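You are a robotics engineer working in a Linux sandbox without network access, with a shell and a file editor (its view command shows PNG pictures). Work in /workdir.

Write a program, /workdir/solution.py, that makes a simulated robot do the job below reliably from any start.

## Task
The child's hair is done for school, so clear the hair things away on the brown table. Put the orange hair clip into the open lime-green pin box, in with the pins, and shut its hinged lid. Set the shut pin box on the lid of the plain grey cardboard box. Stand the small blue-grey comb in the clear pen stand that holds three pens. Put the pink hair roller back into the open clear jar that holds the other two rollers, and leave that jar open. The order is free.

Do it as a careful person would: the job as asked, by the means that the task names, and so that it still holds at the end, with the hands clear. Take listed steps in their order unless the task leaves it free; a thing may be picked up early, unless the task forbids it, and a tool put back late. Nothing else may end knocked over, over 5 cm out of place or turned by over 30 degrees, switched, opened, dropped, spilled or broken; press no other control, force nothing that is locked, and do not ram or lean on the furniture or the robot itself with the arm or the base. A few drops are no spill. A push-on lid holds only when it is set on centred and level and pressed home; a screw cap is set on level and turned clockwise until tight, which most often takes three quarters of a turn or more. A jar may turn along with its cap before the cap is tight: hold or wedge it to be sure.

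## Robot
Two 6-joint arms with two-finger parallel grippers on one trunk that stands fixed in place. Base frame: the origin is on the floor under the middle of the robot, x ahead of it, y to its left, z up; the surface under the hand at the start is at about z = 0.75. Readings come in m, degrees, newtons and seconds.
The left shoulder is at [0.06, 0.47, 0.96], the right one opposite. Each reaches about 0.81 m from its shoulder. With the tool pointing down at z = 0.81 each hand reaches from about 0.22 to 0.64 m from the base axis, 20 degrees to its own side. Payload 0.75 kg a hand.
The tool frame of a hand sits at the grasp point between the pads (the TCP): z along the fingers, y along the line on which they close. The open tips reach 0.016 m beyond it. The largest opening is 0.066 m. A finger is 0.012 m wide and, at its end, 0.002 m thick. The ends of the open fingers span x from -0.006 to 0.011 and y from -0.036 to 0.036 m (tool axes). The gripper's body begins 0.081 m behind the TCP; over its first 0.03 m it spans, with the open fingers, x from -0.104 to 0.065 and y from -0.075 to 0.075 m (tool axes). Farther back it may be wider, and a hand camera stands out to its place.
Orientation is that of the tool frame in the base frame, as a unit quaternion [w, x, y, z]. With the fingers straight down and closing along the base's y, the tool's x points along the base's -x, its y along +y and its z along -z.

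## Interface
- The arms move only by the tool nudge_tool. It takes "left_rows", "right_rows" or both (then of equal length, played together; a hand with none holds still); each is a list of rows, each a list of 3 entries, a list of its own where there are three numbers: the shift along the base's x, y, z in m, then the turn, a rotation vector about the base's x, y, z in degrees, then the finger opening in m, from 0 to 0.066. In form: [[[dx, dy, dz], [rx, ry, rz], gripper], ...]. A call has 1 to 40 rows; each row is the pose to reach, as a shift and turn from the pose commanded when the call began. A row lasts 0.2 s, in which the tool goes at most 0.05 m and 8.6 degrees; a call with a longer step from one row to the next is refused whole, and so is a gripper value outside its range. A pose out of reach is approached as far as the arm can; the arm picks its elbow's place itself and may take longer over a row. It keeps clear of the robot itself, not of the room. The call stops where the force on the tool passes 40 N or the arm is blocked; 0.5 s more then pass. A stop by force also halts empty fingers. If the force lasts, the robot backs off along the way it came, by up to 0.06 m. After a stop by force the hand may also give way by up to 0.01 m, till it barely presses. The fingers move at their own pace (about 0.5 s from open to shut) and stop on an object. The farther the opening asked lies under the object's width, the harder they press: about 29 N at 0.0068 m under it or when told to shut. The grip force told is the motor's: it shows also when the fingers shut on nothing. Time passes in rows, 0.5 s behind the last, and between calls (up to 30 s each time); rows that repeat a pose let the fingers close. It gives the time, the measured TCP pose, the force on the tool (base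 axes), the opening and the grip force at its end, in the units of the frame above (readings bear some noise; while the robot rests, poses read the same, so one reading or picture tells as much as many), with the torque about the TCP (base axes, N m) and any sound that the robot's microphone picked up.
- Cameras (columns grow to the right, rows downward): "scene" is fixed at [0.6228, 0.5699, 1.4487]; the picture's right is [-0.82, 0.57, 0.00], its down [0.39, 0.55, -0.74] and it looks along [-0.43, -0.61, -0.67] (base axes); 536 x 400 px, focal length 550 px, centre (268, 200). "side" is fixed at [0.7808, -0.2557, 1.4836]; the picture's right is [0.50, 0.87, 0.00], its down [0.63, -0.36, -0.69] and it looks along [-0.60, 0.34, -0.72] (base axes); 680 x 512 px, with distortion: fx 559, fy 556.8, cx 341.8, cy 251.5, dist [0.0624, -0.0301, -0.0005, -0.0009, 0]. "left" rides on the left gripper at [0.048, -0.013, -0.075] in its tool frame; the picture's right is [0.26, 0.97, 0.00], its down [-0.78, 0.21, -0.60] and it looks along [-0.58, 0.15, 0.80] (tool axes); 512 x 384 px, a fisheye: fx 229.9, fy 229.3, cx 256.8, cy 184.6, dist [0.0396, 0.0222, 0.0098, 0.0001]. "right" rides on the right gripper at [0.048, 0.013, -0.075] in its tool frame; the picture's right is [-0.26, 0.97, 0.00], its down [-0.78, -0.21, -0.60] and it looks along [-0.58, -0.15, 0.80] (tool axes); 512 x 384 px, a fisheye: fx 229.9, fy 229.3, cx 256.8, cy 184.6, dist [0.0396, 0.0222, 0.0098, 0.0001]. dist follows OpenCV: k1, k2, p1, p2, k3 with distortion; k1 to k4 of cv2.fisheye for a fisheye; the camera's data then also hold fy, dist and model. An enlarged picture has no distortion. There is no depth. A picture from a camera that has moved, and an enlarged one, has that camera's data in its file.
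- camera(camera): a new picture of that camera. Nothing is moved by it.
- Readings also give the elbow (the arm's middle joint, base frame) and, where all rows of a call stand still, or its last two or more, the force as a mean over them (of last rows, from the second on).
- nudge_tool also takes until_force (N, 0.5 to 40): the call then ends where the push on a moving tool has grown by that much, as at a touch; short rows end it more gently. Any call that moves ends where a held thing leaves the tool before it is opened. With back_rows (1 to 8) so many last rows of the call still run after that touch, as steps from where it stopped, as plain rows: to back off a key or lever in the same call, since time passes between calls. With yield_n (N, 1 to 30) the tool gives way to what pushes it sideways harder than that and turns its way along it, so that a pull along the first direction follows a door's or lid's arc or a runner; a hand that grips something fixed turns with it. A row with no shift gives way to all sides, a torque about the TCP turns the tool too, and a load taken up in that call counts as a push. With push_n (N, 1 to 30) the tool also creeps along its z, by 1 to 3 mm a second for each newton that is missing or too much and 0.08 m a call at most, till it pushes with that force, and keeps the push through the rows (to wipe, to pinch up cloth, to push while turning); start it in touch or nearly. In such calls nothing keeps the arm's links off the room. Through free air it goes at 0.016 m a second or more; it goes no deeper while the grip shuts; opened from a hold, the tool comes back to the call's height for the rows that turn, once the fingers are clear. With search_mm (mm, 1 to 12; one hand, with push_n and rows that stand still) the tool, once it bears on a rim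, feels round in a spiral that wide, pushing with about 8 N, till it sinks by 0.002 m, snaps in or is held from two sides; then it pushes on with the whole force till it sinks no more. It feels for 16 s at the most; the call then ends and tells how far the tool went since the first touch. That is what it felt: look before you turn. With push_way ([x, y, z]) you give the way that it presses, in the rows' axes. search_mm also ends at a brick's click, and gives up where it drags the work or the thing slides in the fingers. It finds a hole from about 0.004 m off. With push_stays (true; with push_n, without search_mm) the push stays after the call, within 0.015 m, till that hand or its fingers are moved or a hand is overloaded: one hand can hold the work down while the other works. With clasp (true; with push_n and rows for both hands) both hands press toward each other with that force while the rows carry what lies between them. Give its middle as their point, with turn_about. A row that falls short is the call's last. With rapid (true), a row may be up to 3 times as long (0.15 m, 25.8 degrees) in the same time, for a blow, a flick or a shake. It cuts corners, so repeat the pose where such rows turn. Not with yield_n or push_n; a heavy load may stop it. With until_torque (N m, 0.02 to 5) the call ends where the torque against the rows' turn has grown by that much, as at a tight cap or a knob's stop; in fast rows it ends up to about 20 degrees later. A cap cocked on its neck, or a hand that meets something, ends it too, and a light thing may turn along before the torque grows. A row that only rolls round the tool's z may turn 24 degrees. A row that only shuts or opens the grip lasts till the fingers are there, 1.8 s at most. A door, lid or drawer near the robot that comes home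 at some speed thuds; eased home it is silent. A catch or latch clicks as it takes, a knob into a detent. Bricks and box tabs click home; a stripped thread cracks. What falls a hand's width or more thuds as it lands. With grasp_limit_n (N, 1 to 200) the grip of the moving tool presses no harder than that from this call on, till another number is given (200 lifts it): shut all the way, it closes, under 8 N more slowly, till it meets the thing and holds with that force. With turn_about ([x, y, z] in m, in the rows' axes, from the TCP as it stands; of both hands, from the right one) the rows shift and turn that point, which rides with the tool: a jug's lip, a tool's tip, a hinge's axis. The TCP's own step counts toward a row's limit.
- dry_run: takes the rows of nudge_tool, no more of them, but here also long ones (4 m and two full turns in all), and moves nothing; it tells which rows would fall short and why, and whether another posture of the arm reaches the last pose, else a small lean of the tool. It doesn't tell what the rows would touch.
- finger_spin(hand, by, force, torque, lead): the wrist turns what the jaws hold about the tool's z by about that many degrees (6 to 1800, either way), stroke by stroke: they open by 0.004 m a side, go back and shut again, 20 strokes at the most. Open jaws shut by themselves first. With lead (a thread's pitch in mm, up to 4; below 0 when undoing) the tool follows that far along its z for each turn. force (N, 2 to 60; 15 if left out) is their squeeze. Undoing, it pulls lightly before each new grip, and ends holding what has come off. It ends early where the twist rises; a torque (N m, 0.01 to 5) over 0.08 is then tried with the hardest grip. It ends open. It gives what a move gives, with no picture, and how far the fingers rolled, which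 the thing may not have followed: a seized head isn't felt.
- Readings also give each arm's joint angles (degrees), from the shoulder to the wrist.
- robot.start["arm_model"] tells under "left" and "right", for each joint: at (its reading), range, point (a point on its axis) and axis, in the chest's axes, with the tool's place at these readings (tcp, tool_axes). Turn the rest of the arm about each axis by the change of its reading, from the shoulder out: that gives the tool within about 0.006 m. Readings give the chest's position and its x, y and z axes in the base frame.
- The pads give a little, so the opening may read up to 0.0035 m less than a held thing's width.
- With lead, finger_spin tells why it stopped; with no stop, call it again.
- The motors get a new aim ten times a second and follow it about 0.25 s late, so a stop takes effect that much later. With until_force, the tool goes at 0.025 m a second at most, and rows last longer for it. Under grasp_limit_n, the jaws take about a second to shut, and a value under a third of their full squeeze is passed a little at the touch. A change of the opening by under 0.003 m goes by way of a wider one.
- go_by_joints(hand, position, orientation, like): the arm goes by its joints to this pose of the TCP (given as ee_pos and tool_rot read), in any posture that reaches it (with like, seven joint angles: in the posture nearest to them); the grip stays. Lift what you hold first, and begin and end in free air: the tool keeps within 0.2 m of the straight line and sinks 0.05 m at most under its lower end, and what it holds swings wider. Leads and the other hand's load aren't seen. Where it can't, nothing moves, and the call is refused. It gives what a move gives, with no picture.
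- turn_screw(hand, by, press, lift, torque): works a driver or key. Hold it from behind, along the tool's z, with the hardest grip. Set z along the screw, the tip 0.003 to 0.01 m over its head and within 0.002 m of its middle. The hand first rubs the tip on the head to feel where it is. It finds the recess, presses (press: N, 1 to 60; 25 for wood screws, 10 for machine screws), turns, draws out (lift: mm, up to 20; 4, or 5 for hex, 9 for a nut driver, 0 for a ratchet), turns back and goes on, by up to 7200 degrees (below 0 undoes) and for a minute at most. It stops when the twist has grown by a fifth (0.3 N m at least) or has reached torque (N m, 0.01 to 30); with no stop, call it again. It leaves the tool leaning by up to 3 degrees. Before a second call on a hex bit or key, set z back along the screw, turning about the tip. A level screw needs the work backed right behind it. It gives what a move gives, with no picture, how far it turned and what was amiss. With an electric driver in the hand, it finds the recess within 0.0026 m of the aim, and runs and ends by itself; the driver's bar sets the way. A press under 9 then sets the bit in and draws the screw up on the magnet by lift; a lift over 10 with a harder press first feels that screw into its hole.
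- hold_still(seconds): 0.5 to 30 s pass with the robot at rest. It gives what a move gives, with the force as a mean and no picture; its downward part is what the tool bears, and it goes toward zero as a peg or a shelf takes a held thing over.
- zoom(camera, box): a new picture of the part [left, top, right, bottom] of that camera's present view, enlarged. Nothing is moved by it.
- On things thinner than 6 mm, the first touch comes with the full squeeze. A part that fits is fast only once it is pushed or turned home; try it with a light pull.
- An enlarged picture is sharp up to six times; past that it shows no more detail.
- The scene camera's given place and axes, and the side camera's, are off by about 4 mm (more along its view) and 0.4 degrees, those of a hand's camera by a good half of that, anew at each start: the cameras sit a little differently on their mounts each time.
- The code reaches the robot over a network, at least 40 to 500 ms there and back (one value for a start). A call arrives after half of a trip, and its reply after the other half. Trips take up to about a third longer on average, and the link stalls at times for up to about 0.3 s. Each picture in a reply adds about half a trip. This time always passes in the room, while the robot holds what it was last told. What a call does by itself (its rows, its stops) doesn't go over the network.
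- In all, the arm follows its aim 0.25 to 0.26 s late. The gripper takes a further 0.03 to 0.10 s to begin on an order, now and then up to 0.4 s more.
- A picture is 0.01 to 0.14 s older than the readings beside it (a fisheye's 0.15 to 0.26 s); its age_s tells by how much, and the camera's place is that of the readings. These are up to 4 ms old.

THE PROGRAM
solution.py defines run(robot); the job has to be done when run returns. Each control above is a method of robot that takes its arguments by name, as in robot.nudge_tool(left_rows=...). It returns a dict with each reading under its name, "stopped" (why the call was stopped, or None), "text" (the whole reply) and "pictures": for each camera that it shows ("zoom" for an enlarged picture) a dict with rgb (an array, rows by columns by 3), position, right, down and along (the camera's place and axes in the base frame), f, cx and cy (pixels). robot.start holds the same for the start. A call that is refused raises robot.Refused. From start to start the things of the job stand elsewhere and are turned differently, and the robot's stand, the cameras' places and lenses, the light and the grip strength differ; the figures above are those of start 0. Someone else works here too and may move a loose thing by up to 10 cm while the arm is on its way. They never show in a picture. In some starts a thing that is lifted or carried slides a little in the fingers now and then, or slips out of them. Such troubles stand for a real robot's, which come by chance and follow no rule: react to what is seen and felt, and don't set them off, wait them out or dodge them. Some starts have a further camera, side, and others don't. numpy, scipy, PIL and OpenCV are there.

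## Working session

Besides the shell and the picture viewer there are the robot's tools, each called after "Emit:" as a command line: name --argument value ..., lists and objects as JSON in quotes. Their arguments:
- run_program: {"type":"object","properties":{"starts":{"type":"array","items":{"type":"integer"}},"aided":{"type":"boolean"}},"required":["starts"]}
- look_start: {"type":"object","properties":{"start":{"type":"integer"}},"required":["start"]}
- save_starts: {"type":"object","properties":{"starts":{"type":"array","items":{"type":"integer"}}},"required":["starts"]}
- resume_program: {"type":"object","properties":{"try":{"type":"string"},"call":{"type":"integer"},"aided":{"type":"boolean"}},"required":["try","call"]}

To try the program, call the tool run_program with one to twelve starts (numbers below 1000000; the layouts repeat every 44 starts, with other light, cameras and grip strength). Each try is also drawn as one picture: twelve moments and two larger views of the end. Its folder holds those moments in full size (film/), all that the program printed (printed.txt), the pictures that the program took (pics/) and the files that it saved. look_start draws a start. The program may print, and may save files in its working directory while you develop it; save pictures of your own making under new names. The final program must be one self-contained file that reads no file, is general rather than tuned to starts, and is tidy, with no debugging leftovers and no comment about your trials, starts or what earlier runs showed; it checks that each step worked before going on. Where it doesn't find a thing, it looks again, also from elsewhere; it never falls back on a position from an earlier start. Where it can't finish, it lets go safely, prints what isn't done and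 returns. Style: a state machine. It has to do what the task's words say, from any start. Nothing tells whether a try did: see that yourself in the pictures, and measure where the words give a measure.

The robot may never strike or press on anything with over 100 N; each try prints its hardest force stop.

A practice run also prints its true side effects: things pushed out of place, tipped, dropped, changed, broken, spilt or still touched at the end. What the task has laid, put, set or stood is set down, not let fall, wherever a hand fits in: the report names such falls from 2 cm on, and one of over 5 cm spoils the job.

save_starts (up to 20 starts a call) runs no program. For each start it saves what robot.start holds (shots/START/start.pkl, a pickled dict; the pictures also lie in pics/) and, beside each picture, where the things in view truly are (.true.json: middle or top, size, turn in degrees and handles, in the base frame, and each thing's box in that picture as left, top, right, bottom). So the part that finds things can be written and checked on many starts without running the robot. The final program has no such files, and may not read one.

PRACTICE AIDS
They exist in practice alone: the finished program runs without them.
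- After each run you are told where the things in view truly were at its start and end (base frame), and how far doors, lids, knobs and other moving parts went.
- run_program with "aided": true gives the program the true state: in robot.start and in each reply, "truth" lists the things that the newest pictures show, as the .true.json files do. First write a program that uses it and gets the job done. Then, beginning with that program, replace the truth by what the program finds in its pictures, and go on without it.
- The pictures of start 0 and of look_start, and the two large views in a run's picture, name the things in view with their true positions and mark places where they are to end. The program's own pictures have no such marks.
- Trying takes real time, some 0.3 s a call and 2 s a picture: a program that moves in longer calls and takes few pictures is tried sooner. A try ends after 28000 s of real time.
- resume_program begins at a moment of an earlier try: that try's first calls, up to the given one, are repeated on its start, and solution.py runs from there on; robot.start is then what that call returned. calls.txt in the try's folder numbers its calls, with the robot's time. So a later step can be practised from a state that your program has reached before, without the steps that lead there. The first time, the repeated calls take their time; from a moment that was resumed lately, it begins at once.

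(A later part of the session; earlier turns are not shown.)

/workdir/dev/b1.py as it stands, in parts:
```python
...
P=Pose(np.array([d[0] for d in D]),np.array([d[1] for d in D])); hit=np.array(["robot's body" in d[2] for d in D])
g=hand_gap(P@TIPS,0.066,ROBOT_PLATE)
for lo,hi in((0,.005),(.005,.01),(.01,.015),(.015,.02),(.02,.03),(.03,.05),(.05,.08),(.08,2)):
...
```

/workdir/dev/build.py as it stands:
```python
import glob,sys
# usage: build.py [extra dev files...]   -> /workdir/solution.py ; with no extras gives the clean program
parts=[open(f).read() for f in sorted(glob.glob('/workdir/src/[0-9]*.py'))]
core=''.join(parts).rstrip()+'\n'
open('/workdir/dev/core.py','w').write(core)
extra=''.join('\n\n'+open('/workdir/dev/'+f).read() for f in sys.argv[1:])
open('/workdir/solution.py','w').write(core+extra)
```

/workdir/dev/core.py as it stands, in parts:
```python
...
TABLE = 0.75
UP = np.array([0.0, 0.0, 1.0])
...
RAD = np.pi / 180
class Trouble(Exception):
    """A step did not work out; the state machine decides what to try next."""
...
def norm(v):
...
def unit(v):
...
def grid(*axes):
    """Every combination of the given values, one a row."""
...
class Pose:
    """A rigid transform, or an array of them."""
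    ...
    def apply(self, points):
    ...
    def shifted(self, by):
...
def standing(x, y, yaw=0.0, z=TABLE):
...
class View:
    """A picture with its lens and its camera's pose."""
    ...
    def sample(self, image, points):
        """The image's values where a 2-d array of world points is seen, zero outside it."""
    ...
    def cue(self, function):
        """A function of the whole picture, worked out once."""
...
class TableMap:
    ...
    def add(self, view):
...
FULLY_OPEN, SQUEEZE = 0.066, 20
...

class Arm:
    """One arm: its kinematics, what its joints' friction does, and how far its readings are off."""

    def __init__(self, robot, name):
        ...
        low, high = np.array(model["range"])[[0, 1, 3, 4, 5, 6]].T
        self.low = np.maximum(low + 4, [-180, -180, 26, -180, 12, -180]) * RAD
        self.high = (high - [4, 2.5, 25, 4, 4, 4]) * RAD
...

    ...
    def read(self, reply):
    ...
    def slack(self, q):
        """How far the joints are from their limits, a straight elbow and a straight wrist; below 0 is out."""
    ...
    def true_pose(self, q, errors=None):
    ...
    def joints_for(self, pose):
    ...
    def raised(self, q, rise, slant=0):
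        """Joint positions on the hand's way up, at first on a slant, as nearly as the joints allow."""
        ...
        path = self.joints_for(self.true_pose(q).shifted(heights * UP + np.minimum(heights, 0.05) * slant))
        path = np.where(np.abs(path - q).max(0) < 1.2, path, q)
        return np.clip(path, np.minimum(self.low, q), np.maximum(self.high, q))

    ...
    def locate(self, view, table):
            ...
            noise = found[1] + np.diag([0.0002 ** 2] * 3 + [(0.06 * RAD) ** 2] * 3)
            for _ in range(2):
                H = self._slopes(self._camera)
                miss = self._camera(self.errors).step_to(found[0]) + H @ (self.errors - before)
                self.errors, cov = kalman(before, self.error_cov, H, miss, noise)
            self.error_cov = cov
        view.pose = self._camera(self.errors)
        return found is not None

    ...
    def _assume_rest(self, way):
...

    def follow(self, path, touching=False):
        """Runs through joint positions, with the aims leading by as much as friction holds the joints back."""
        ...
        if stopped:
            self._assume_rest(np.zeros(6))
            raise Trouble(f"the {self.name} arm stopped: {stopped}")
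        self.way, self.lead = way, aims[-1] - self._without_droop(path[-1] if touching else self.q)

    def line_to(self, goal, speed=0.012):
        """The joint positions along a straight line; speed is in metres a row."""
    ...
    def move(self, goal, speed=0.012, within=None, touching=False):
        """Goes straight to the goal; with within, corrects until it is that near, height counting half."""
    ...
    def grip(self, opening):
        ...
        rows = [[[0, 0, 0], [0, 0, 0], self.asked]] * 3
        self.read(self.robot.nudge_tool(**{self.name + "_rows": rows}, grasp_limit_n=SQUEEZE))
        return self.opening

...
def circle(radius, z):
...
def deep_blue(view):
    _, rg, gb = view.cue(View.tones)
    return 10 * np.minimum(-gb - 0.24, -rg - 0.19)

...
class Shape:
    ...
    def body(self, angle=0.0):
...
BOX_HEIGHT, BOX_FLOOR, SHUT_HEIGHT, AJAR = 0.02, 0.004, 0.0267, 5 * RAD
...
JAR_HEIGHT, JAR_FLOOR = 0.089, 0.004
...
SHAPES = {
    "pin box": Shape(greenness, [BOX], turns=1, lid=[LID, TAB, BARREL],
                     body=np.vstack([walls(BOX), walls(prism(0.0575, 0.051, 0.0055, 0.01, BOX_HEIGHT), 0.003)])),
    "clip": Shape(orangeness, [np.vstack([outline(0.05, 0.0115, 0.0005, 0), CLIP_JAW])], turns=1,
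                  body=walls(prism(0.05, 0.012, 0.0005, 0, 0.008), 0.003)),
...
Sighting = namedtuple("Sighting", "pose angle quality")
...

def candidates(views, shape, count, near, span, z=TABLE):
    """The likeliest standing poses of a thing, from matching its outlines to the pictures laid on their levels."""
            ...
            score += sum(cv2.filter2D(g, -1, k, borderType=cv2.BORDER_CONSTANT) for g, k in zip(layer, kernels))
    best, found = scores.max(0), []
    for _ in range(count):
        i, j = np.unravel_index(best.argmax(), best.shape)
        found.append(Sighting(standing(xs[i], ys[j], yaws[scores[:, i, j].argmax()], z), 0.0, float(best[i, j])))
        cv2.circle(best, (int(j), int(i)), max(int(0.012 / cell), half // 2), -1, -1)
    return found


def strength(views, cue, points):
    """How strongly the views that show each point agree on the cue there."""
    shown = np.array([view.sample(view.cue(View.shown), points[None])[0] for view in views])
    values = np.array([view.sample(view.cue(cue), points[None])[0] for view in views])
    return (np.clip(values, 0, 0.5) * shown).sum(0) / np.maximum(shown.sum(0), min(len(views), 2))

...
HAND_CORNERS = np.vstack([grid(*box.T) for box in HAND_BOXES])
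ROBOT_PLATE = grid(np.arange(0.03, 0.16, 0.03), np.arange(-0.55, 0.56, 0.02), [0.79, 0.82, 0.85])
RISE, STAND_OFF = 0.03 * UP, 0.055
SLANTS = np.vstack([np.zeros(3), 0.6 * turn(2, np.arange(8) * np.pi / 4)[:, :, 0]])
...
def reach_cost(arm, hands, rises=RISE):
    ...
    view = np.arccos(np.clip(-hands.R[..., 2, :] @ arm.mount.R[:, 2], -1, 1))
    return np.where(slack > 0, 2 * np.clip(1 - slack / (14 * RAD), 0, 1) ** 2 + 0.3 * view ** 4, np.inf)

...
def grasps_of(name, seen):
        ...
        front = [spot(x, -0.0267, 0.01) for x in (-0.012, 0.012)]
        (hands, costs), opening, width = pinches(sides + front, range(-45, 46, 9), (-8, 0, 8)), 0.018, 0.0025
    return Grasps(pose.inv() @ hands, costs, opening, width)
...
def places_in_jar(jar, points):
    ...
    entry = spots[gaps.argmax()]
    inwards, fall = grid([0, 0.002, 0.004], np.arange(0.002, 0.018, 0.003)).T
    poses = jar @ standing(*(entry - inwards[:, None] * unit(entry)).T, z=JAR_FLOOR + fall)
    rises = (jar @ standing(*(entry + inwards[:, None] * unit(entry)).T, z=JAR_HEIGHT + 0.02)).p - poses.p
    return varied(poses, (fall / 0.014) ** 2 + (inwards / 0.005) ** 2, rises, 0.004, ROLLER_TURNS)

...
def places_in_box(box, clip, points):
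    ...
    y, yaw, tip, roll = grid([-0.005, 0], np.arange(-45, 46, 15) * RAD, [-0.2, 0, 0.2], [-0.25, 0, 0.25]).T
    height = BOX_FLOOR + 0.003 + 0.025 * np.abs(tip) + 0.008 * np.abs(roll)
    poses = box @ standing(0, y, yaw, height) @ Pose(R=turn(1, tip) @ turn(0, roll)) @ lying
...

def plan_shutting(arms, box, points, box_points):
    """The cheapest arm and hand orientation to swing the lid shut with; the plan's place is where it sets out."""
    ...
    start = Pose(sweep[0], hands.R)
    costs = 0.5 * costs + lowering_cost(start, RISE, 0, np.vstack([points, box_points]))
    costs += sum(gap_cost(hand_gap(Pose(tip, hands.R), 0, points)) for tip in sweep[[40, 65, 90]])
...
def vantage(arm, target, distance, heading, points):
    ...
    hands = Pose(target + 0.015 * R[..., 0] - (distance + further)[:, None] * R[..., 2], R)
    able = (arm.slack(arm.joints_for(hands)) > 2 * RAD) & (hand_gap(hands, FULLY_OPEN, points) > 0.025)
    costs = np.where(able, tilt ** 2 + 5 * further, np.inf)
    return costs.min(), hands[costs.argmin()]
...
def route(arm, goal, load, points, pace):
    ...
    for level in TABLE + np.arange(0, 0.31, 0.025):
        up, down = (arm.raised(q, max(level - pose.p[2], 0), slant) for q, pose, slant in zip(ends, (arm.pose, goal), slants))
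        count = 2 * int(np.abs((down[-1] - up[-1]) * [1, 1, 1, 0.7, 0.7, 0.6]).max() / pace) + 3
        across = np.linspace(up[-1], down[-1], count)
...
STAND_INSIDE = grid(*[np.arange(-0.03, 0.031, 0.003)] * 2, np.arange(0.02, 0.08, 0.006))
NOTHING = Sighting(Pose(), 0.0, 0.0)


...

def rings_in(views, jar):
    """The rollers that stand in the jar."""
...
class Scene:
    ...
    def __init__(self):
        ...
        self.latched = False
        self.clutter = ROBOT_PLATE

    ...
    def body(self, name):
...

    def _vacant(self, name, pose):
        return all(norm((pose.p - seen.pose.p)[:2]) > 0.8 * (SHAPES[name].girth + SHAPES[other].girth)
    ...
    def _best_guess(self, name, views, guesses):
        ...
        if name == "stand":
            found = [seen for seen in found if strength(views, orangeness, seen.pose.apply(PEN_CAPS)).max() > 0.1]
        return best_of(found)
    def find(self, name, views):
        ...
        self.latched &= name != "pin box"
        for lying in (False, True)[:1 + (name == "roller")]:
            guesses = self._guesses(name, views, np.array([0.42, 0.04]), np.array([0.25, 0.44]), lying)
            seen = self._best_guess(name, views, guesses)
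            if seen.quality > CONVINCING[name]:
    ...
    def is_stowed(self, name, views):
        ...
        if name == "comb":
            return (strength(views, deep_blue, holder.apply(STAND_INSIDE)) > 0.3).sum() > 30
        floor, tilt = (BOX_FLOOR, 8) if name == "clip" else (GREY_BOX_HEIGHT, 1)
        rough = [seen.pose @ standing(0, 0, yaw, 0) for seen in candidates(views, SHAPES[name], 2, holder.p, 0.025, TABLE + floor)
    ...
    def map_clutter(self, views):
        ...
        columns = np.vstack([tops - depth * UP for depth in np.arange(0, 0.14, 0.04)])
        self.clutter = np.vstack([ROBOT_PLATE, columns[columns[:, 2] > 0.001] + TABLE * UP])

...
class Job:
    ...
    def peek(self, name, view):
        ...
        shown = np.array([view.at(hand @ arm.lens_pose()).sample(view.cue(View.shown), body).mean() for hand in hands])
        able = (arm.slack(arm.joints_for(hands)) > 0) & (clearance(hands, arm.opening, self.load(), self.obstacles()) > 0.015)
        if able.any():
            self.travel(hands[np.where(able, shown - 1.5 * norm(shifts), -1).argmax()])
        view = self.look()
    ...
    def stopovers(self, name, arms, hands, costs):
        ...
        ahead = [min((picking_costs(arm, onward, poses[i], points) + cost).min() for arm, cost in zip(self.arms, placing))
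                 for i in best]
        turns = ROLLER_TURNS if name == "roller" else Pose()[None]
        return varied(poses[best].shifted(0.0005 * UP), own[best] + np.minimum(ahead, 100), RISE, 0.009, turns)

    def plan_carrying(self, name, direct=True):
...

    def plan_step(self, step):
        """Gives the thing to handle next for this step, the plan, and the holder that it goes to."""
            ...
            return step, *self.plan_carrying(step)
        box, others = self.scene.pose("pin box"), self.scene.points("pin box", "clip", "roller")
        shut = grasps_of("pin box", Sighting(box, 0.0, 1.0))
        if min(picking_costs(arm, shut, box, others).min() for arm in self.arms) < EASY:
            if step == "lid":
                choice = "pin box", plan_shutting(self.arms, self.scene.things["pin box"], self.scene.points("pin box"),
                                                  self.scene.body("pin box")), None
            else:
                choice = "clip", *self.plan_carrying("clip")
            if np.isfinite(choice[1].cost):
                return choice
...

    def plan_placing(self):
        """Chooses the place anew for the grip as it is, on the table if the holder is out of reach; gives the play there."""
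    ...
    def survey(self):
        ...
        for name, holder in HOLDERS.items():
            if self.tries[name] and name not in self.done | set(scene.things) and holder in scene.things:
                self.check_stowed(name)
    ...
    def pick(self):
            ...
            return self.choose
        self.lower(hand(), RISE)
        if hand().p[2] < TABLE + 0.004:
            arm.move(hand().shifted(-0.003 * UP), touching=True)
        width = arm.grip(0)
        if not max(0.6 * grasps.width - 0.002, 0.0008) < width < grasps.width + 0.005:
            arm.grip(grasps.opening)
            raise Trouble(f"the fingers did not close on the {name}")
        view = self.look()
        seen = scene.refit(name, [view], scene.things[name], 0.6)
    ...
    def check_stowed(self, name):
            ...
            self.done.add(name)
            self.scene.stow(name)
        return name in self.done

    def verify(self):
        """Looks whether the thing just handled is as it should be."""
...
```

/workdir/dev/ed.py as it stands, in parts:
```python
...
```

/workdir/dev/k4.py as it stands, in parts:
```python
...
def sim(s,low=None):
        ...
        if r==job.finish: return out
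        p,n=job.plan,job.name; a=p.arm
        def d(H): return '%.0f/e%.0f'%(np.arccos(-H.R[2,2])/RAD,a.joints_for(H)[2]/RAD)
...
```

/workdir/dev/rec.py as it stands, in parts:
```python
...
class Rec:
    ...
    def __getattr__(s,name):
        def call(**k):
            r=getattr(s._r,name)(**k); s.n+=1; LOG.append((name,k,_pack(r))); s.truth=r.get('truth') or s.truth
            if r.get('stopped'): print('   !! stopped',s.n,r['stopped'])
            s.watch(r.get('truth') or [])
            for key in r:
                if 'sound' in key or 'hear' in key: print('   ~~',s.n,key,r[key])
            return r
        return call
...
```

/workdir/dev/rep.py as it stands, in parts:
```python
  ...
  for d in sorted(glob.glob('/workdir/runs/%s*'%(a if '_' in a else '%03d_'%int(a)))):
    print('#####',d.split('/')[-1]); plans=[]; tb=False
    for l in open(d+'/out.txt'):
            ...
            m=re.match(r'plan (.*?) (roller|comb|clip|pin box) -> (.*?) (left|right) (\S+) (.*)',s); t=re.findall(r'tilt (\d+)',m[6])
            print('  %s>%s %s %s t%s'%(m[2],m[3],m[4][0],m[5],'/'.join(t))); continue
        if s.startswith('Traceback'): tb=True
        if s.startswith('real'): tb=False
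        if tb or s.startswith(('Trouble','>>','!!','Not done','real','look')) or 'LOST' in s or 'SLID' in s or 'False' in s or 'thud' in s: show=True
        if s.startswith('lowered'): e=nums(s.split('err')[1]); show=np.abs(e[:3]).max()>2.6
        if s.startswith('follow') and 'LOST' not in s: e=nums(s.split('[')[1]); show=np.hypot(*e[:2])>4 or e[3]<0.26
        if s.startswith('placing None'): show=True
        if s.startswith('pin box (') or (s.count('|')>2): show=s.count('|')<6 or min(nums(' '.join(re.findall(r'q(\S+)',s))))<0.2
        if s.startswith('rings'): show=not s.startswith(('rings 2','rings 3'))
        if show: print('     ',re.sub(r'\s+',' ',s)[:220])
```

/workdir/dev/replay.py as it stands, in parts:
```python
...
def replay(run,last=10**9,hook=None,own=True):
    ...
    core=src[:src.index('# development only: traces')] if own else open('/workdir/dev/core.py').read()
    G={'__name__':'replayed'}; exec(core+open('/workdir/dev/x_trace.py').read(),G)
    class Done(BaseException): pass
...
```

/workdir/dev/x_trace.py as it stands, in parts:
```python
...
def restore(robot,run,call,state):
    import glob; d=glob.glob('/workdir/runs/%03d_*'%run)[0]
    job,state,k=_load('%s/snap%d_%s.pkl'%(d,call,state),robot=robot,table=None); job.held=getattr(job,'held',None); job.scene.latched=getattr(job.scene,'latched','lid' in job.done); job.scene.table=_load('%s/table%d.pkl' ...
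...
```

```bash
cd /workdir/dev; cat > p1.py <<'E'
from ed import *
edit('30',
('''class Arm:
    """One arm''','''# In an arm with a straighter elbow than this, friction alone reads as a large force while shoulder and elbow turn
# against each other.
STRETCHED = 48 * RAD


def bent(q, least):
    """Joint positions drawn in towards the shoulder until the elbow is bent by at least so much."""
    return q + np.maximum(least - q[..., 2:3], 0) * [0, -0.43, 1, 0, -0.57, 0]


def unstretched(path):
    """The path, continued until the arm is no longer stretched: up by the shoulder, then down by the elbow."""
    last, lack = path[-1], STRETCHED - path[-1, 2]
    if lack <= 0:
        return path
    lifted = last + [0, -0.43 * lack - 0.01, -0.005, 0, 0.43 * lack, 0]
    return np.vstack([path, np.linspace(last, lifted, 5)[1:], np.linspace(lifted, bent(last, STRETCHED), 6)[1:]])


def strain(q):
    """The cost of a stretched arm."""
    return 3 * np.clip((STRETCHED + 8 * RAD - q[..., 2]) / (20 * RAD), 0, None) ** 2


class Arm:
    """One arm'''),
('''        path = np.where(np.abs(path - q).max(0) < 1.2, path, q)
''','''        path = bent(np.where(np.abs(path - q).max(0) < 1.2, path, q), min(q[2] - 0.5 * RAD, STRETCHED))
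'''),
('''    def follow(self, path, touching=False):''','''    def follow(self, path, touching=False, retries=4):'''),
('''            self._assume_rest(np.zeros(6))
            raise Trouble(f"the {self.name} arm stopped: {stopped}")
''','''            self._assume_rest(np.zeros(6))
            if "force" in stopped and self.q[2] < STRETCHED + 4 * RAD and retries and not touching:
                return self.follow(path[norm(path - self.q).argmin():], retries=retries - 1)
            raise Trouble(f"the {self.name} arm stopped: {stopped}")
'''),
('''        self.read(self.robot.nudge_tool(**{self.name + "_rows": rows}, grasp_limit_n=SQUEEZE))
        return self.opening''','''        for _ in range(2):
            reply = self.robot.nudge_tool(**{self.name + "_rows": rows}, grasp_limit_n=SQUEEZE)
            self.read(reply)
            if not reply["stopped"]:
                break
            self._assume_rest(np.zeros(6))
        return self.opening'''),
('[-180, -180, 26, -180, 12, -180]','[-180, -180, 29, -180, 12, -180]'),
)
edit('50',
('''def candidates(views, shape, count, near, span, z=TABLE):''','''def peaks(scores, count, apart):
    """Row and column of the highest scores that lie so many cells apart."""
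    scores = scores.copy()
    for _ in range(count):
        i, j = np.unravel_index(scores.argmax(), scores.shape)
        cv2.circle(scores, (int(j), int(i)), apart, -1, -1)
        yield i, j


def candidates(views, shape, count, near, span, z=TABLE):'''),
('''    best, found = scores.max(0), []
    for _ in range(count):
        i, j = np.unravel_index(best.argmax(), best.shape)
        found.append(Sighting(standing(xs[i], ys[j], yaws[scores[:, i, j].argmax()], z), 0.0, float(best[i, j])))
        cv2.circle(best, (int(j), int(i)), max(int(0.012 / cell), half // 2), -1, -1)
    return found
''','''    return [Sighting(standing(xs[i], ys[j], yaws[scores[:, i, j].argmax()], z), 0.0, float(scores[:, i, j].max()))
            for i, j in peaks(scores.max(0), count, max(int(0.012 / cell), half // 2))]
'''),
('''    """How strongly the views that show each point agree on the cue there."""
    shown = np.array([view.sample(view.cue(View.shown), points[None])[0] for view in views])
    values = np.array([view.sample(view.cue(cue), points[None])[0] for view in views])
''','''    """How strongly the views that show each of a 2-d array of points agree on the cue there."""
    shown = np.array([view.sample(view.cue(View.shown), points) for view in views])
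    values = np.array([view.sample(view.cue(cue), points) for view in views])
'''))
edit('40',('''    return 10 * np.minimum(-gb - 0.24, -rg - 0.19)''','''    return (gb < -0.2) & (rg < -0.19)'''))
edit('60',
('''ROBOT_PLATE = grid(np.arange(0.03, 0.16, 0.03), np.arange(-0.55, 0.56, 0.02), [0.79, 0.82, 0.85])
''','''# The robot's base plate and shoulders, with the margin that it keeps from them.
ROBOT_BODY = np.vstack([grid(np.arange(0.06, 0.18, 0.028), np.arange(-0.55, 0.56, 0.02), [0.79, 0.83, 0.868]),
                        grid([0.125], np.outer([1, -1], np.arange(0.41, 0.54, 0.02)).ravel(), np.arange(0.89, 1.05, 0.02))])
'''),
('''    return np.where(slack > 0, 2 * np.clip(1 - slack / (14 * RAD), 0, 1) ** 2 + 0.3 * view ** 4, np.inf)''',
'''    return np.where(slack > 0, 2 * np.clip(1 - slack / (14 * RAD), 0, 1) ** 2 + strain(low) + 0.3 * view ** 4, np.inf)'''),
('''range(-45, 46, 9), (-8, 0, 8)), 0.018''','''range(-45, 46, 5)), 0.018'''),
('''    inwards, fall = grid([0, 0.002, 0.004], np.arange''','''    inwards, fall = grid([0, 0.002], np.arange'''),
('''    rises = (jar @ standing(*(entry + inwards[:, None] * unit(entry)).T, z=JAR_HEIGHT + 0.02)).p - poses.p
    return varied(poses, (fall / 0.014) ** 2 + (inwards / 0.005) ** 2, rises''','''    rises = (jar @ standing(*entry, z=JAR_HEIGHT + 0.02)).p - poses.p
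    return varied(poses, (fall / 0.014) ** 2 + (inwards / 0.003) ** 2, rises'''),
('''    height = BOX_FLOOR + 0.003 + 0.025 * np.abs(tip) + 0.008 * np.abs(roll)''','''    height = BOX_FLOOR + 0.008 + 0.02 * np.abs(tip) + 0.008 * np.abs(roll)'''),
('''    able = (arm.slack(arm.joints_for(hands)) > 2 * RAD) & (hand_gap(hands, FULLY_OPEN, points) > 0.025)
    costs = np.where(able, tilt ** 2 + 5 * further, np.inf)''','''    joints = arm.joints_for(hands)
    able = (arm.slack(joints) > 2 * RAD) & (hand_gap(hands, FULLY_OPEN, points) > 0.025)
    costs = np.where(able, tilt ** 2 + 5 * further + strain(joints), np.inf)'''),
('''        up, down = (arm.raised(q, max(level - pose.p[2], 0), slant) for q, pose, slant in zip(ends, (arm.pose, goal), slants))
''','''        up, down = (unstretched(arm.raised(q, max(level - pose.p[2], 0), slant))
                    for q, pose, slant in zip(ends, (arm.pose, goal), slants))
'''))
edit('70',
('''self.clutter = ROBOT_PLATE''','''self.clutter = ROBOT_BODY'''),('np.vstack([ROBOT_PLATE,','np.vstack([ROBOT_BODY,'),
('''NOTHING = Sighting(Pose(), 0.0, 0.0)
''','''EVERYWHERE = np.array([0.42, 0.04]), np.array([0.25, 0.44])
NOTHING = Sighting(Pose(), 0.0, 0.0)
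'''),
('''def rings_in(views, jar):''','''def regions(name, views):
    """Where to look for a thing, as middles and spans: for a clear holder, around what it holds."""
    if name == "jar":
        return [(seen.pose.p, 0.02) for seen in candidates(views, SHAPES["ring"], 4, *EVERYWHERE, TABLE + JAR_FLOOR)]
    if name == "stand":
        xs, ys = (np.arange(middle - span, middle + span, 0.003) for middle, span in zip(*EVERYWHERE))
        caps = np.max([strength(views, orangeness, grid(xs, ys, [TABLE + z]).reshape(len(xs), -1, 3))
                       for z in np.arange(0.095, 0.125, 0.006)], 0)
        return [(np.array([xs[i], ys[j]]), 0.035) for i, j in peaks(caps, 4, 20)]
    return [EVERYWHERE]


def rings_in(views, jar):'''),
('''seen.pose.apply(PEN_CAPS)).max()''','''seen.pose.apply(PEN_CAPS)[None]).max()'''),
('''        for lying in (False, True)[:1 + (name == "roller")]:
            guesses = self._guesses(name, views, np.array([0.42, 0.04]), np.array([0.25, 0.44]), lying)
''','''        for lying in (False, True)[:1 + (name == "roller")]:
            guesses = [guess for region in regions(name, views) for guess in self._guesses(name, views, *region, lying)]
'''),
('''            return (strength(views, deep_blue, holder.apply(STAND_INSIDE)) > 0.3).sum() > 30
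''','''            return max(strength([view], deep_blue, holder.apply(STAND_INSIDE)[None]).mean() for view in views) > 0.03
'''),
('''    def _vacant(self, name, pose):''','''    def is_apart(self, name):
        """Tells whether the thing is known to be away from its holder."""
        return name in self.things and norm((self.pose(name).p - self.pose(HOLDERS[name]).p)[:2]) > 0.04

    def _vacant(self, name, pose):'''))
edit('80',
('''        able = (arm.slack(arm.joints_for(hands)) > 0) & (clearance(hands, arm.opening, self.load(), self.obstacles()) > 0.015)
        if able.any():
            self.travel(hands[np.where(able, shown - 1.5 * norm(shifts), -1).argmax()])''',
'''        joints = arm.joints_for(hands)
        able = (arm.slack(joints) > 0) & (clearance(hands, arm.opening, self.load(), self.obstacles()) > 0.015)
        if able.any():
            self.travel(hands[np.where(able, shown - 1.5 * norm(shifts) - 0.2 * strain(joints), -np.inf).argmax()])'''),
('''            if self.tries[name] and name not in self.done | set(scene.things) and holder in scene.things:''',
'''            if self.tries[name] and name not in self.done and holder in scene.things and not scene.is_apart(name):'''),
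('''            self.scene.stow(name)
        return''','''            self.scene.stow(name)
        elif name in ("roller", "comb"):
            self.scene.things.pop(name, None)
        return'''),
('''        self.lower(hand(), RISE)
        if hand().p[2] < TABLE + 0.004:
            arm.move(hand().shifted(-0.003 * UP), touching=True)
''','''        self.lower(hand(), RISE)
        if hand().p[2] < TABLE + 0.004:
            arm.move(hand().shifted(-0.003 * UP), touching=True)
        elif arm.pose.p[2] > hand().p[2] + 0.0025:
            arm.move(hand(), touching=True)
        if arm.pose.p[2] > hand().p[2] + 0.005:
            raise Trouble(f"the fingers don't get down to the {name}")
'''))
E
python3 p1.py; sed -i 's/ROBOT_PLATE/ROBOT_BODY/' k2.py k4.py b1.py; python3 build.py; python3 b1.py | sed -n 2,14p; cat > s4.py <<'E'
from e3 import *
import time
for r,T,W in sets():
    S=Scene(); out=''
    for n in CONVINCING:
        t1=time.time(); ok=S.find(n,W)
        if NAMES[n] not in T: continue
        P=true_pose(T,n); out+=' | %s '%n+('%.0f q%.2f %.0fs'%(norm(S.pose(n).p-P.p)*1e3,S.things[n].quality,time.time()-t1) if ok else 'NONE')
    print(r,out,'rings',S.study_jar(W) if 'jar' in S.things else '')
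E
export OMP_NUM_THREADS=1 OPENBLAS_NUM_THREADS=1; python3 s4.py & python3 k4.py '[0,1,3,13,17,19,20,24,26,30,33,34,35]' > ../v/k.txt; wait; cat ../v/k.txt
```

```text
0 45 7
0.005 43 2
0.01 44 0
0.015 47 0
0.02 57 0
0.03 85 0
0.05 61 0
0.08 56 0
[0.21 0.15 0.77] gap 0.007 rear corner 2 [0.17 0.17 0.9 ] ['0.003'] ['row 6']
[0.22 0.24 0.77] gap 0.005 rear corner 0 [0.17 0.27 0.85] ['0.008'] ['row 6']
[0.19 0.47 0.8 ] gap 0.004 rear corner 1 [0.18 0.52 0.89] ['0.023'] ['row 6']
[0.16 0.43 0.9 ] gap 0.003 rear corner 2 [0.1  0.39 1.03] ['0.014'] ['row 6']
[0.15 0.31 0.85] gap 0.003 rear corner 0 [0.14 0.33 0.96] ['0.017'] ['row 6']
023_start1  | pin box 7 q0.41 2s | grey box 6 q0.49 0s | jar 5 q0.31 1s | stand 6 q0.29 1s | comb 6 q0.33 1s | clip 8 q0.37 1s | roller 7 q0.40 0s rings 2
023_start3  | pin box 11 q0.46 3s | grey box 8 q0.52 0s | jar 9 q0.38 1s | stand 10 q0.35 1s | comb 11 q0.51 1s | clip 10 q0.34 1s | roller 10 q0.38 0s rings 2
023_start4  | pin box 10 q0.41 4s | grey box 8 q0.50 0s | jar 8 q0.40 1s | stand 6 q0.36 1s | comb 9 q0.49 1s | clip 11 q0.32 1s | roller 10 q0.40 0s rings 2
023_start30  | pin box 3 q0.41 2s | grey box 3 q0.53 0s | jar 2 q0.45 1s | stand 4 q0.42 1s | comb 4 q0.50 1s | clip 2 q0.38 1s | roller 2 q0.42 0s rings 2
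0  | pin box 6 q0.39 2s | grey box 5 q0.52 0s | jar 4 q0.53 1s | stand 4 q0.41 1s | comb 4 q0.40 1s | clip 7 q0.23 1s | roller 6 q0.52 0s rings 2
3  | pin box 11 q0.47 2s | grey box 8 q0.52 0s | jar 9 q0.40 1s | stand 10 q0.34 1s | comb 11 q0.51 1s | clip 11 q0.31 1s | roller 10 q0.38 0s rings 2
4  | pin box 10 q0.41 3s | grey box 7 q0.48 0s | jar 7 q0.43 1s | stand 6 q0.39 0s | comb 9 q0.52 1s | clip 11 q0.37 1s | roller 10 q0.41 0s rings 2
5  | pin box 6 q0.41 2s | grey box 4 q0.50 0s | jar 6 q0.47 1s | stand 6 q0.48 1s | comb 5 q0.49 1s | clip 5 q0.17 1s | roller 5 q0.45 0s rings 2
9  | pin box 14 q0.45 2s | grey box 12 q0.45 0s | jar 12 q0.45 0s | stand 12 q0.39 1s | comb 12 q0.44 1s | clip 14 q0.25 1s | roller 13 q0.25 0s rings 2
14  | pin box 6 q0.45 2s | grey box 6 q0.48 0s | jar 8 q0.44 1s | stand 8 q0.43 1s | comb 11 q0.45 1s | clip 7 q0.34 1s | roller 9 q0.44 0s rings 2
20  | pin box 6 q0.45 2s | grey box 6 q0.48 0s | jar 6 q0.44 0s | stand 7 q0.40 1s | comb 7 q0.48 1s | clip 7 q0.26 1s | roller 6 q0.41 0s rings 2
27  | pin box 7 q0.45 2s | grey box 7 q0.48 0s | jar 8 q0.34 1s | stand 8 q0.36 1s | comb 9 q0.49 1s | clip 6 q0.31 1s | roller 7 q0.41 0s rings 2
 0 | ller l 5.7 24/e61>24/e85 | comb l 3.2 10/e114>70/e134 | clip r 2.8 10/e85>10/e71 | lid r 0.5 30/e122 | box l 4.5 30/e63>30/e58
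 1 | ller* r 9.1 12/e56>12/e82 | ller l 5.6 24/e63>24/e70 | comb l 2.7 10/e80>70/e73 TROUBLE no way is seen to put the clip into the pin box
 3 | ller l 7.7 30/e52>30/e89 | comb l 2.7 5/e96>75/e93 | clip r 5.0 35/e72>35/e51 | box* r 10.3 40/e53>40/e66 | lid l 5.3 32/e50 | box l 5.0 20/e57>20/e65
13 | ller l 5.8 24/e53>24/e87 | comb l 2.7 5/e96>75/e93 | box* r 8.8 30/e46>30/e89 | clip r 2.9 12/e69>12/e59 | lid l 0.8 15/e82 | box l 4.7 20/e70>20/e56
17 | ller l 7.5 30/e50>30/e103 | comb l 2.8 10/e110>70/e106 | clip r 7.8 31/e100>42/e52 | lid l 9.6 46/e50 | box l 4.5 30/e64>30/e94
19 | ller* r 8.9 12/e75>12/e76 | ller l 5.6 24/e57>24/e70 | comb l 2.7 10/e80>70/e73 | clip r 4.4 40/e70>29/e56 TROUBLE no way is seen to shut the pin box
20 | ller* r 8.8 12/e73>12/e80 | ller l 5.6 24/e58>24/e70 | comb l 2.7 10/e80>70/e73 | box* r 13.9 15/e33>15/e62 | clip r 3.7 25/e56>25/e93 | lid l 0.6 15/e99 | box l 5.8 25/e58>25/e55
24 | comb l 2.8 5/e82>75/e79 | clip r 11.1 46/e68>45/e52 | lid r 0.5 30/e77 TROUBLE no way is seen to put the roller into the jar or to set the pin box on the grey box
26 | ller l 8.9 24/e46>24/e71 | comb l 2.8 5/e82>75/e79 | clip r 8.4 16/e56>34/e52 | lid r 0.8 45/e82 | box* r 9.5 35/e56>35/e86 | box l 5.3 25/e114>25/e54
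30 | ller* r 9.0 24/e55>24/e75 | ller l 5.7 24/e64>24/e88 | comb l 2.7 10/e95>70/e88 TROUBLE no way is seen to put the clip into the pin box
33 | ller* r 8.9 12/e84>12/e79 | ller l 6.0 24/e57>24/e88 | comb l 2.7 10/e95>70/e88 | clip r 14.5 41/e89>37/e39 | lid r 0.4 30/e84 | box l 10.2 50/e50>50/e97
34 | ller* r 9.6 12/e81>12/e86 | ller l 6.0 24/e55>24/e88 | comb l 2.8 10/e95>70/e88 | box* r 7.9 15/e51>15/e87 | clip r 3.1 15/e70>15/e58 | lid r 0.4 15/e104 | box l 5.3 35/e57>35/e80
35 | ller l 5.6 24/e87>24/e101 | comb l 2.8 10/e110>70/e106 | clip r 9.1 35/e50>25/e51 | lid l 11.8 32/e34 | box l 5.1 20/e54>20/e82
```

```bash
cd /workdir/dev; cat > p2.py <<'E'
from ed import *
edit('60',('''range(-45, 46, 5)), 0.018''','''range(-45, 46, 6), (-8, 0, 8)), 0.018'''))
edit('80',
('''                 for i in best]
        turns =''','''                 for i in best]
        if name == "pin box" and not self.scene.latched:
            ahead = np.add(ahead, [self.plan_lid(poses[i]).cost for i in best])
        turns ='''),
('''    def plan_step(self, step):''','''    def plan_lid(self, pose):
        return plan_shutting(self.arms, self.scene.things["pin box"]._replace(pose=pose), self.scene.points("pin box"))

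    def plan_step(self, step):'''))
cut('80','''        box, others = self.scene.pose("pin box"), self.scene.points("pin box", "clip", "roller")''','''    def plan_placing(self):''',
'''        box, others = self.scene.pose("pin box"), self.scene.points("pin box", "clip", "roller")
        shut, choice = grasps_of("pin box", Sighting(box, 0.0, 1.0)), (None, NO_PLAN, None)
        if min(picking_costs(arm, shut, box, others).min() for arm in self.arms) < EASY:
            choice = ("pin box", self.plan_lid(box), None) if step == "lid" else ("clip", *self.plan_carrying("clip"))
        if choice[1].cost < (np.inf if self.tries[step] else EASY):
            return choice
        return min(choice, ("pin box", *self.plan_carrying("pin box", direct=False)), key=lambda c: c[1].cost)

''')
edit('60',('def plan_shutting(arms, box, points, box_points):','def plan_shutting(arms, box, points):'),
('np.vstack([points, box_points]))','np.vstack([points, box.pose.apply(SHAPES["pin box"].body(box.angle))]))'))
edit('k4.py',("        p,n=job.plan,job.name","        job.tries[job.step]+=0; p,n=job.plan,job.name"))
E
python3 p2.py; python3 build.py; cat > k5.py <<'E'
from k4 import *
job=setup(24); sc=job.scene
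print({n:(s.pose.p[:2],round(s.pose.yaw/RAD)) for n,s in sc.things.items()})
for n in ('roller','pin box'):
    if n=='pin box': sc.things[n]=sc.things[n]._replace(angle=0.0); sc.latched=True
    g=grasps_of(n,sc.things[n]); P=sc.points(); print(n,'pick',[picking_costs(a,g,sc.pose(n),P).min() for a in job.arms])
    on=grasps_of(n,Sighting(standing(0,0),0.,1.)); pl=job.places(n); c=[placing_costs(a,on,pl,sc.points(n)).min(1) for a in job.arms]; print(' place',[x.min() for x in c],np.isfinite(c[0]).sum())
    H=pl.poses[None]@on.hands[:,None]; a=job.arms[0]; r=reach_cost(a,H,pl.rises); print(' reachable',np.isfinite(r).sum(), 'tilts',np.unique(np.round(np.arccos(-H.R[...,2,2])[np.isfinite(r)]/RAD)))
E
python3 k5.py
```

```text
{'pin box': (array([ 0.61, -0.11]), 168), 'clip': (array([ 0.66, -0.17]), -142), 'comb': (array([0.32, 0.04]), 45), 'grey box': (array([0.64, 0.13]), 45), 'roller': (array([ 0.45, -0.15]), 110), 'jar': (array([0.49, 0.07]), 45), 'stand': (array([0.42, 0.18]), 45)}
roller pick [np.float64(4.011984726155088), np.float64(0.30702650477630344)]
 place [np.float64(5.272432887575848), np.float64(inf)] 192
 reachable 30240 tilts [12. 18. 24. 30. 36. 42.]
pin box pick [np.float64(inf), np.float64(4.3638605420278695)]
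 place [np.float64(0.3055483380128187), np.float64(inf)] 148
 reachable 800 tilts [20. 25. 30. 35. 40. 45. 50.]
```

```bash
cd /workdir/dev; cat > k5.py <<'E'
from k4 import *
ims=[]
for s in (24,25,1,0):
    job=setup(s); sc=job.scene; poses,own=sc.free_spots('roller'); print(len(poses)//12)
    im=np.zeros((330,500,3),np.uint8); P=sc.points(); P=P[np.argsort(P[:,2])]
    def px(p): return int((0.56-p[1])*500),int((0.82-p[0])*500)
    for p in poses.p[::12]: cv2.circle(im,px(p),1,(255,255,255),-1)
    for p in P: cv2.circle(im,px(p),2,cv2.applyColorMap(np.uint8([[np.clip((p[2]-TABLE)/0.14*255,0,255)]]),cv2.COLORMAP_TURBO)[0,0,::-1].tolist(),-1)
    ims+=[im]
ims+=[load(s)['pictures']['scene']['rgb'] for s in (24,25)]
sheet(ims,3,'../v/a.png')
E
python3 k5.py
```

```text
7
28
190
247
```

View /workdir/v/a.png

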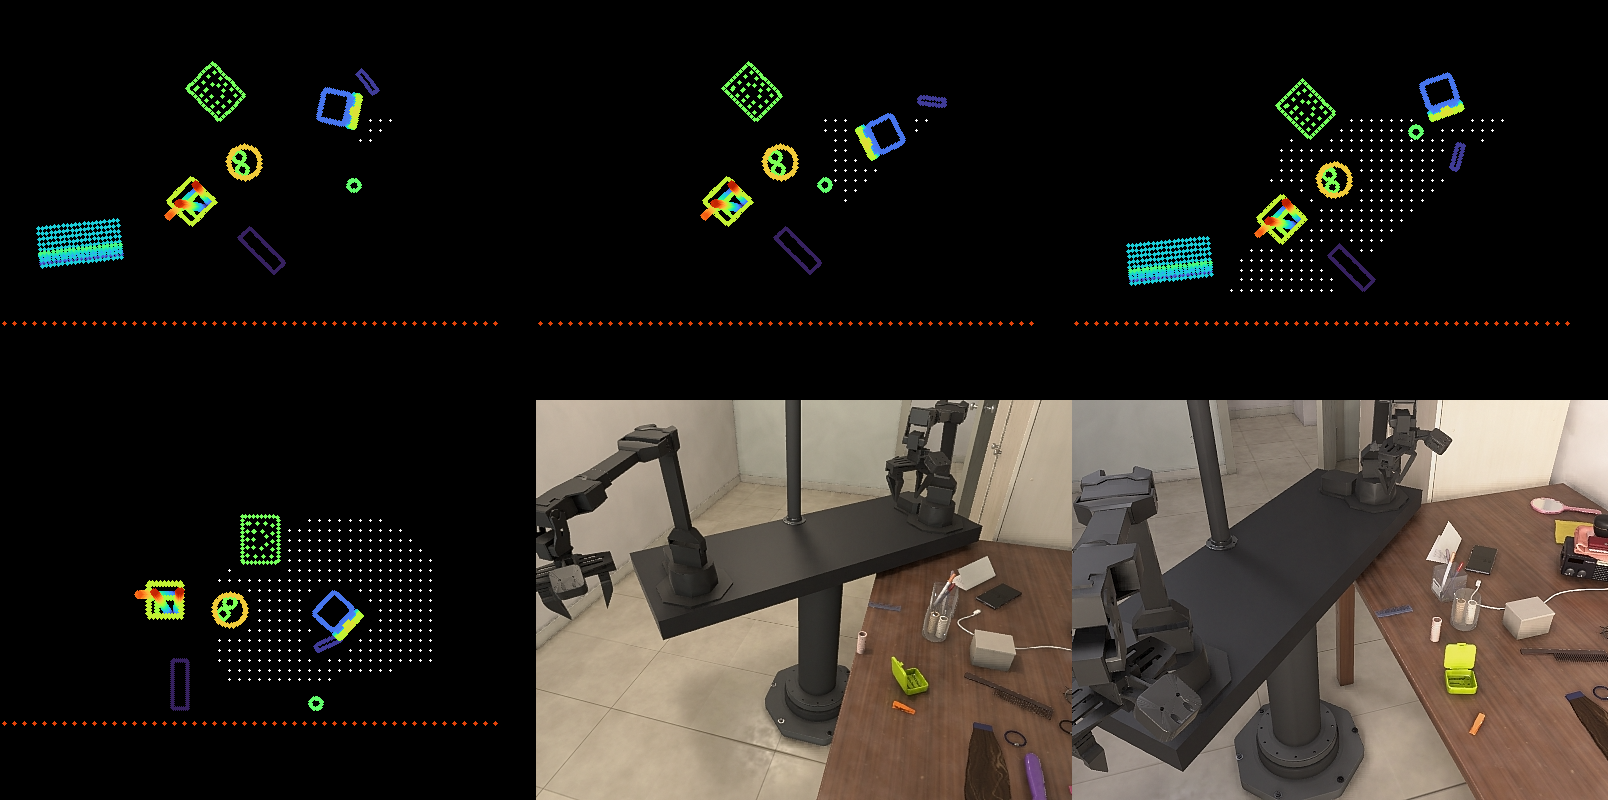

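```bash
cd /workdir/dev; python3 - <<'E'
from ed import *
edit('rec.py',("if 'sound' in key or 'hear' in key: print('   ~~',s.n,key,r[key])","if 'sound' in key or 'hear' in key: print('   ~~',s.n,key,r[key])\n                if 'out of reach' in key: print('   !! short',s.n,r[key])"),
("print('   !! stopped',s.n,r['stopped'])","print('   !! stopped',s.n,r['stopped'][:75],'e%.0f'%r['left_joint angles' if 'left_rows' in k else 'right_joint angles'][3])"))
edit('x_trace.py',("d=glob.glob('/workdir/runs/%03d_*'%run)[0]","d='/workdir/runs/'+run"))
edit('rep.py',("s.startswith(('Trouble','>>','!!','Not done','real','look'))","s.startswith(('Trouble','>>','!!','Not done','real'))"),
("        if s.startswith('placing None'): show=True\n","        if s.startswith('look'): looks.append(s.split()[1]+('F' if 'False' in s else '')); show=False\n        if s.startswith('confirm grey'): show=False\n        if s.startswith('>>'):\n            e=nums(s[s.index('['):]); show=np.linalg.norm(e[:3])>5.5 or (e[-1]>4 and 'comb' not in s and 'clip' not in s)\n        if s.startswith('real'): s+=' looks '+' '.join(looks)\n"),
("plans=[]; tb=False","looks=[]; tb=False"),
("show=np.abs(e[:3]).max()>2.6","show=np.abs(e[:2]).max()>2.6 or abs(e[2])>3.5"),
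("            print('  %s>%s %s %s t%s'%(m[2],m[3],m[4][0],m[5],'/'.join(t))); continue","            pend.append('%s>%s %s%s'%(m[2],m[3].split()[0].replace('None','' if len(t)>1 else 'lid'),m[4][0],m[5])); continue"),
("        if show: print(","        if show and pend: print(' ',' | '.join(pend)); pend=[]\n        if show: print("),
("looks=[];","looks=[]; pend=[];"),("[:220]","[:150]"))
E
python3 build.py x_trace.py rec.py
```

```text
(no output)
```

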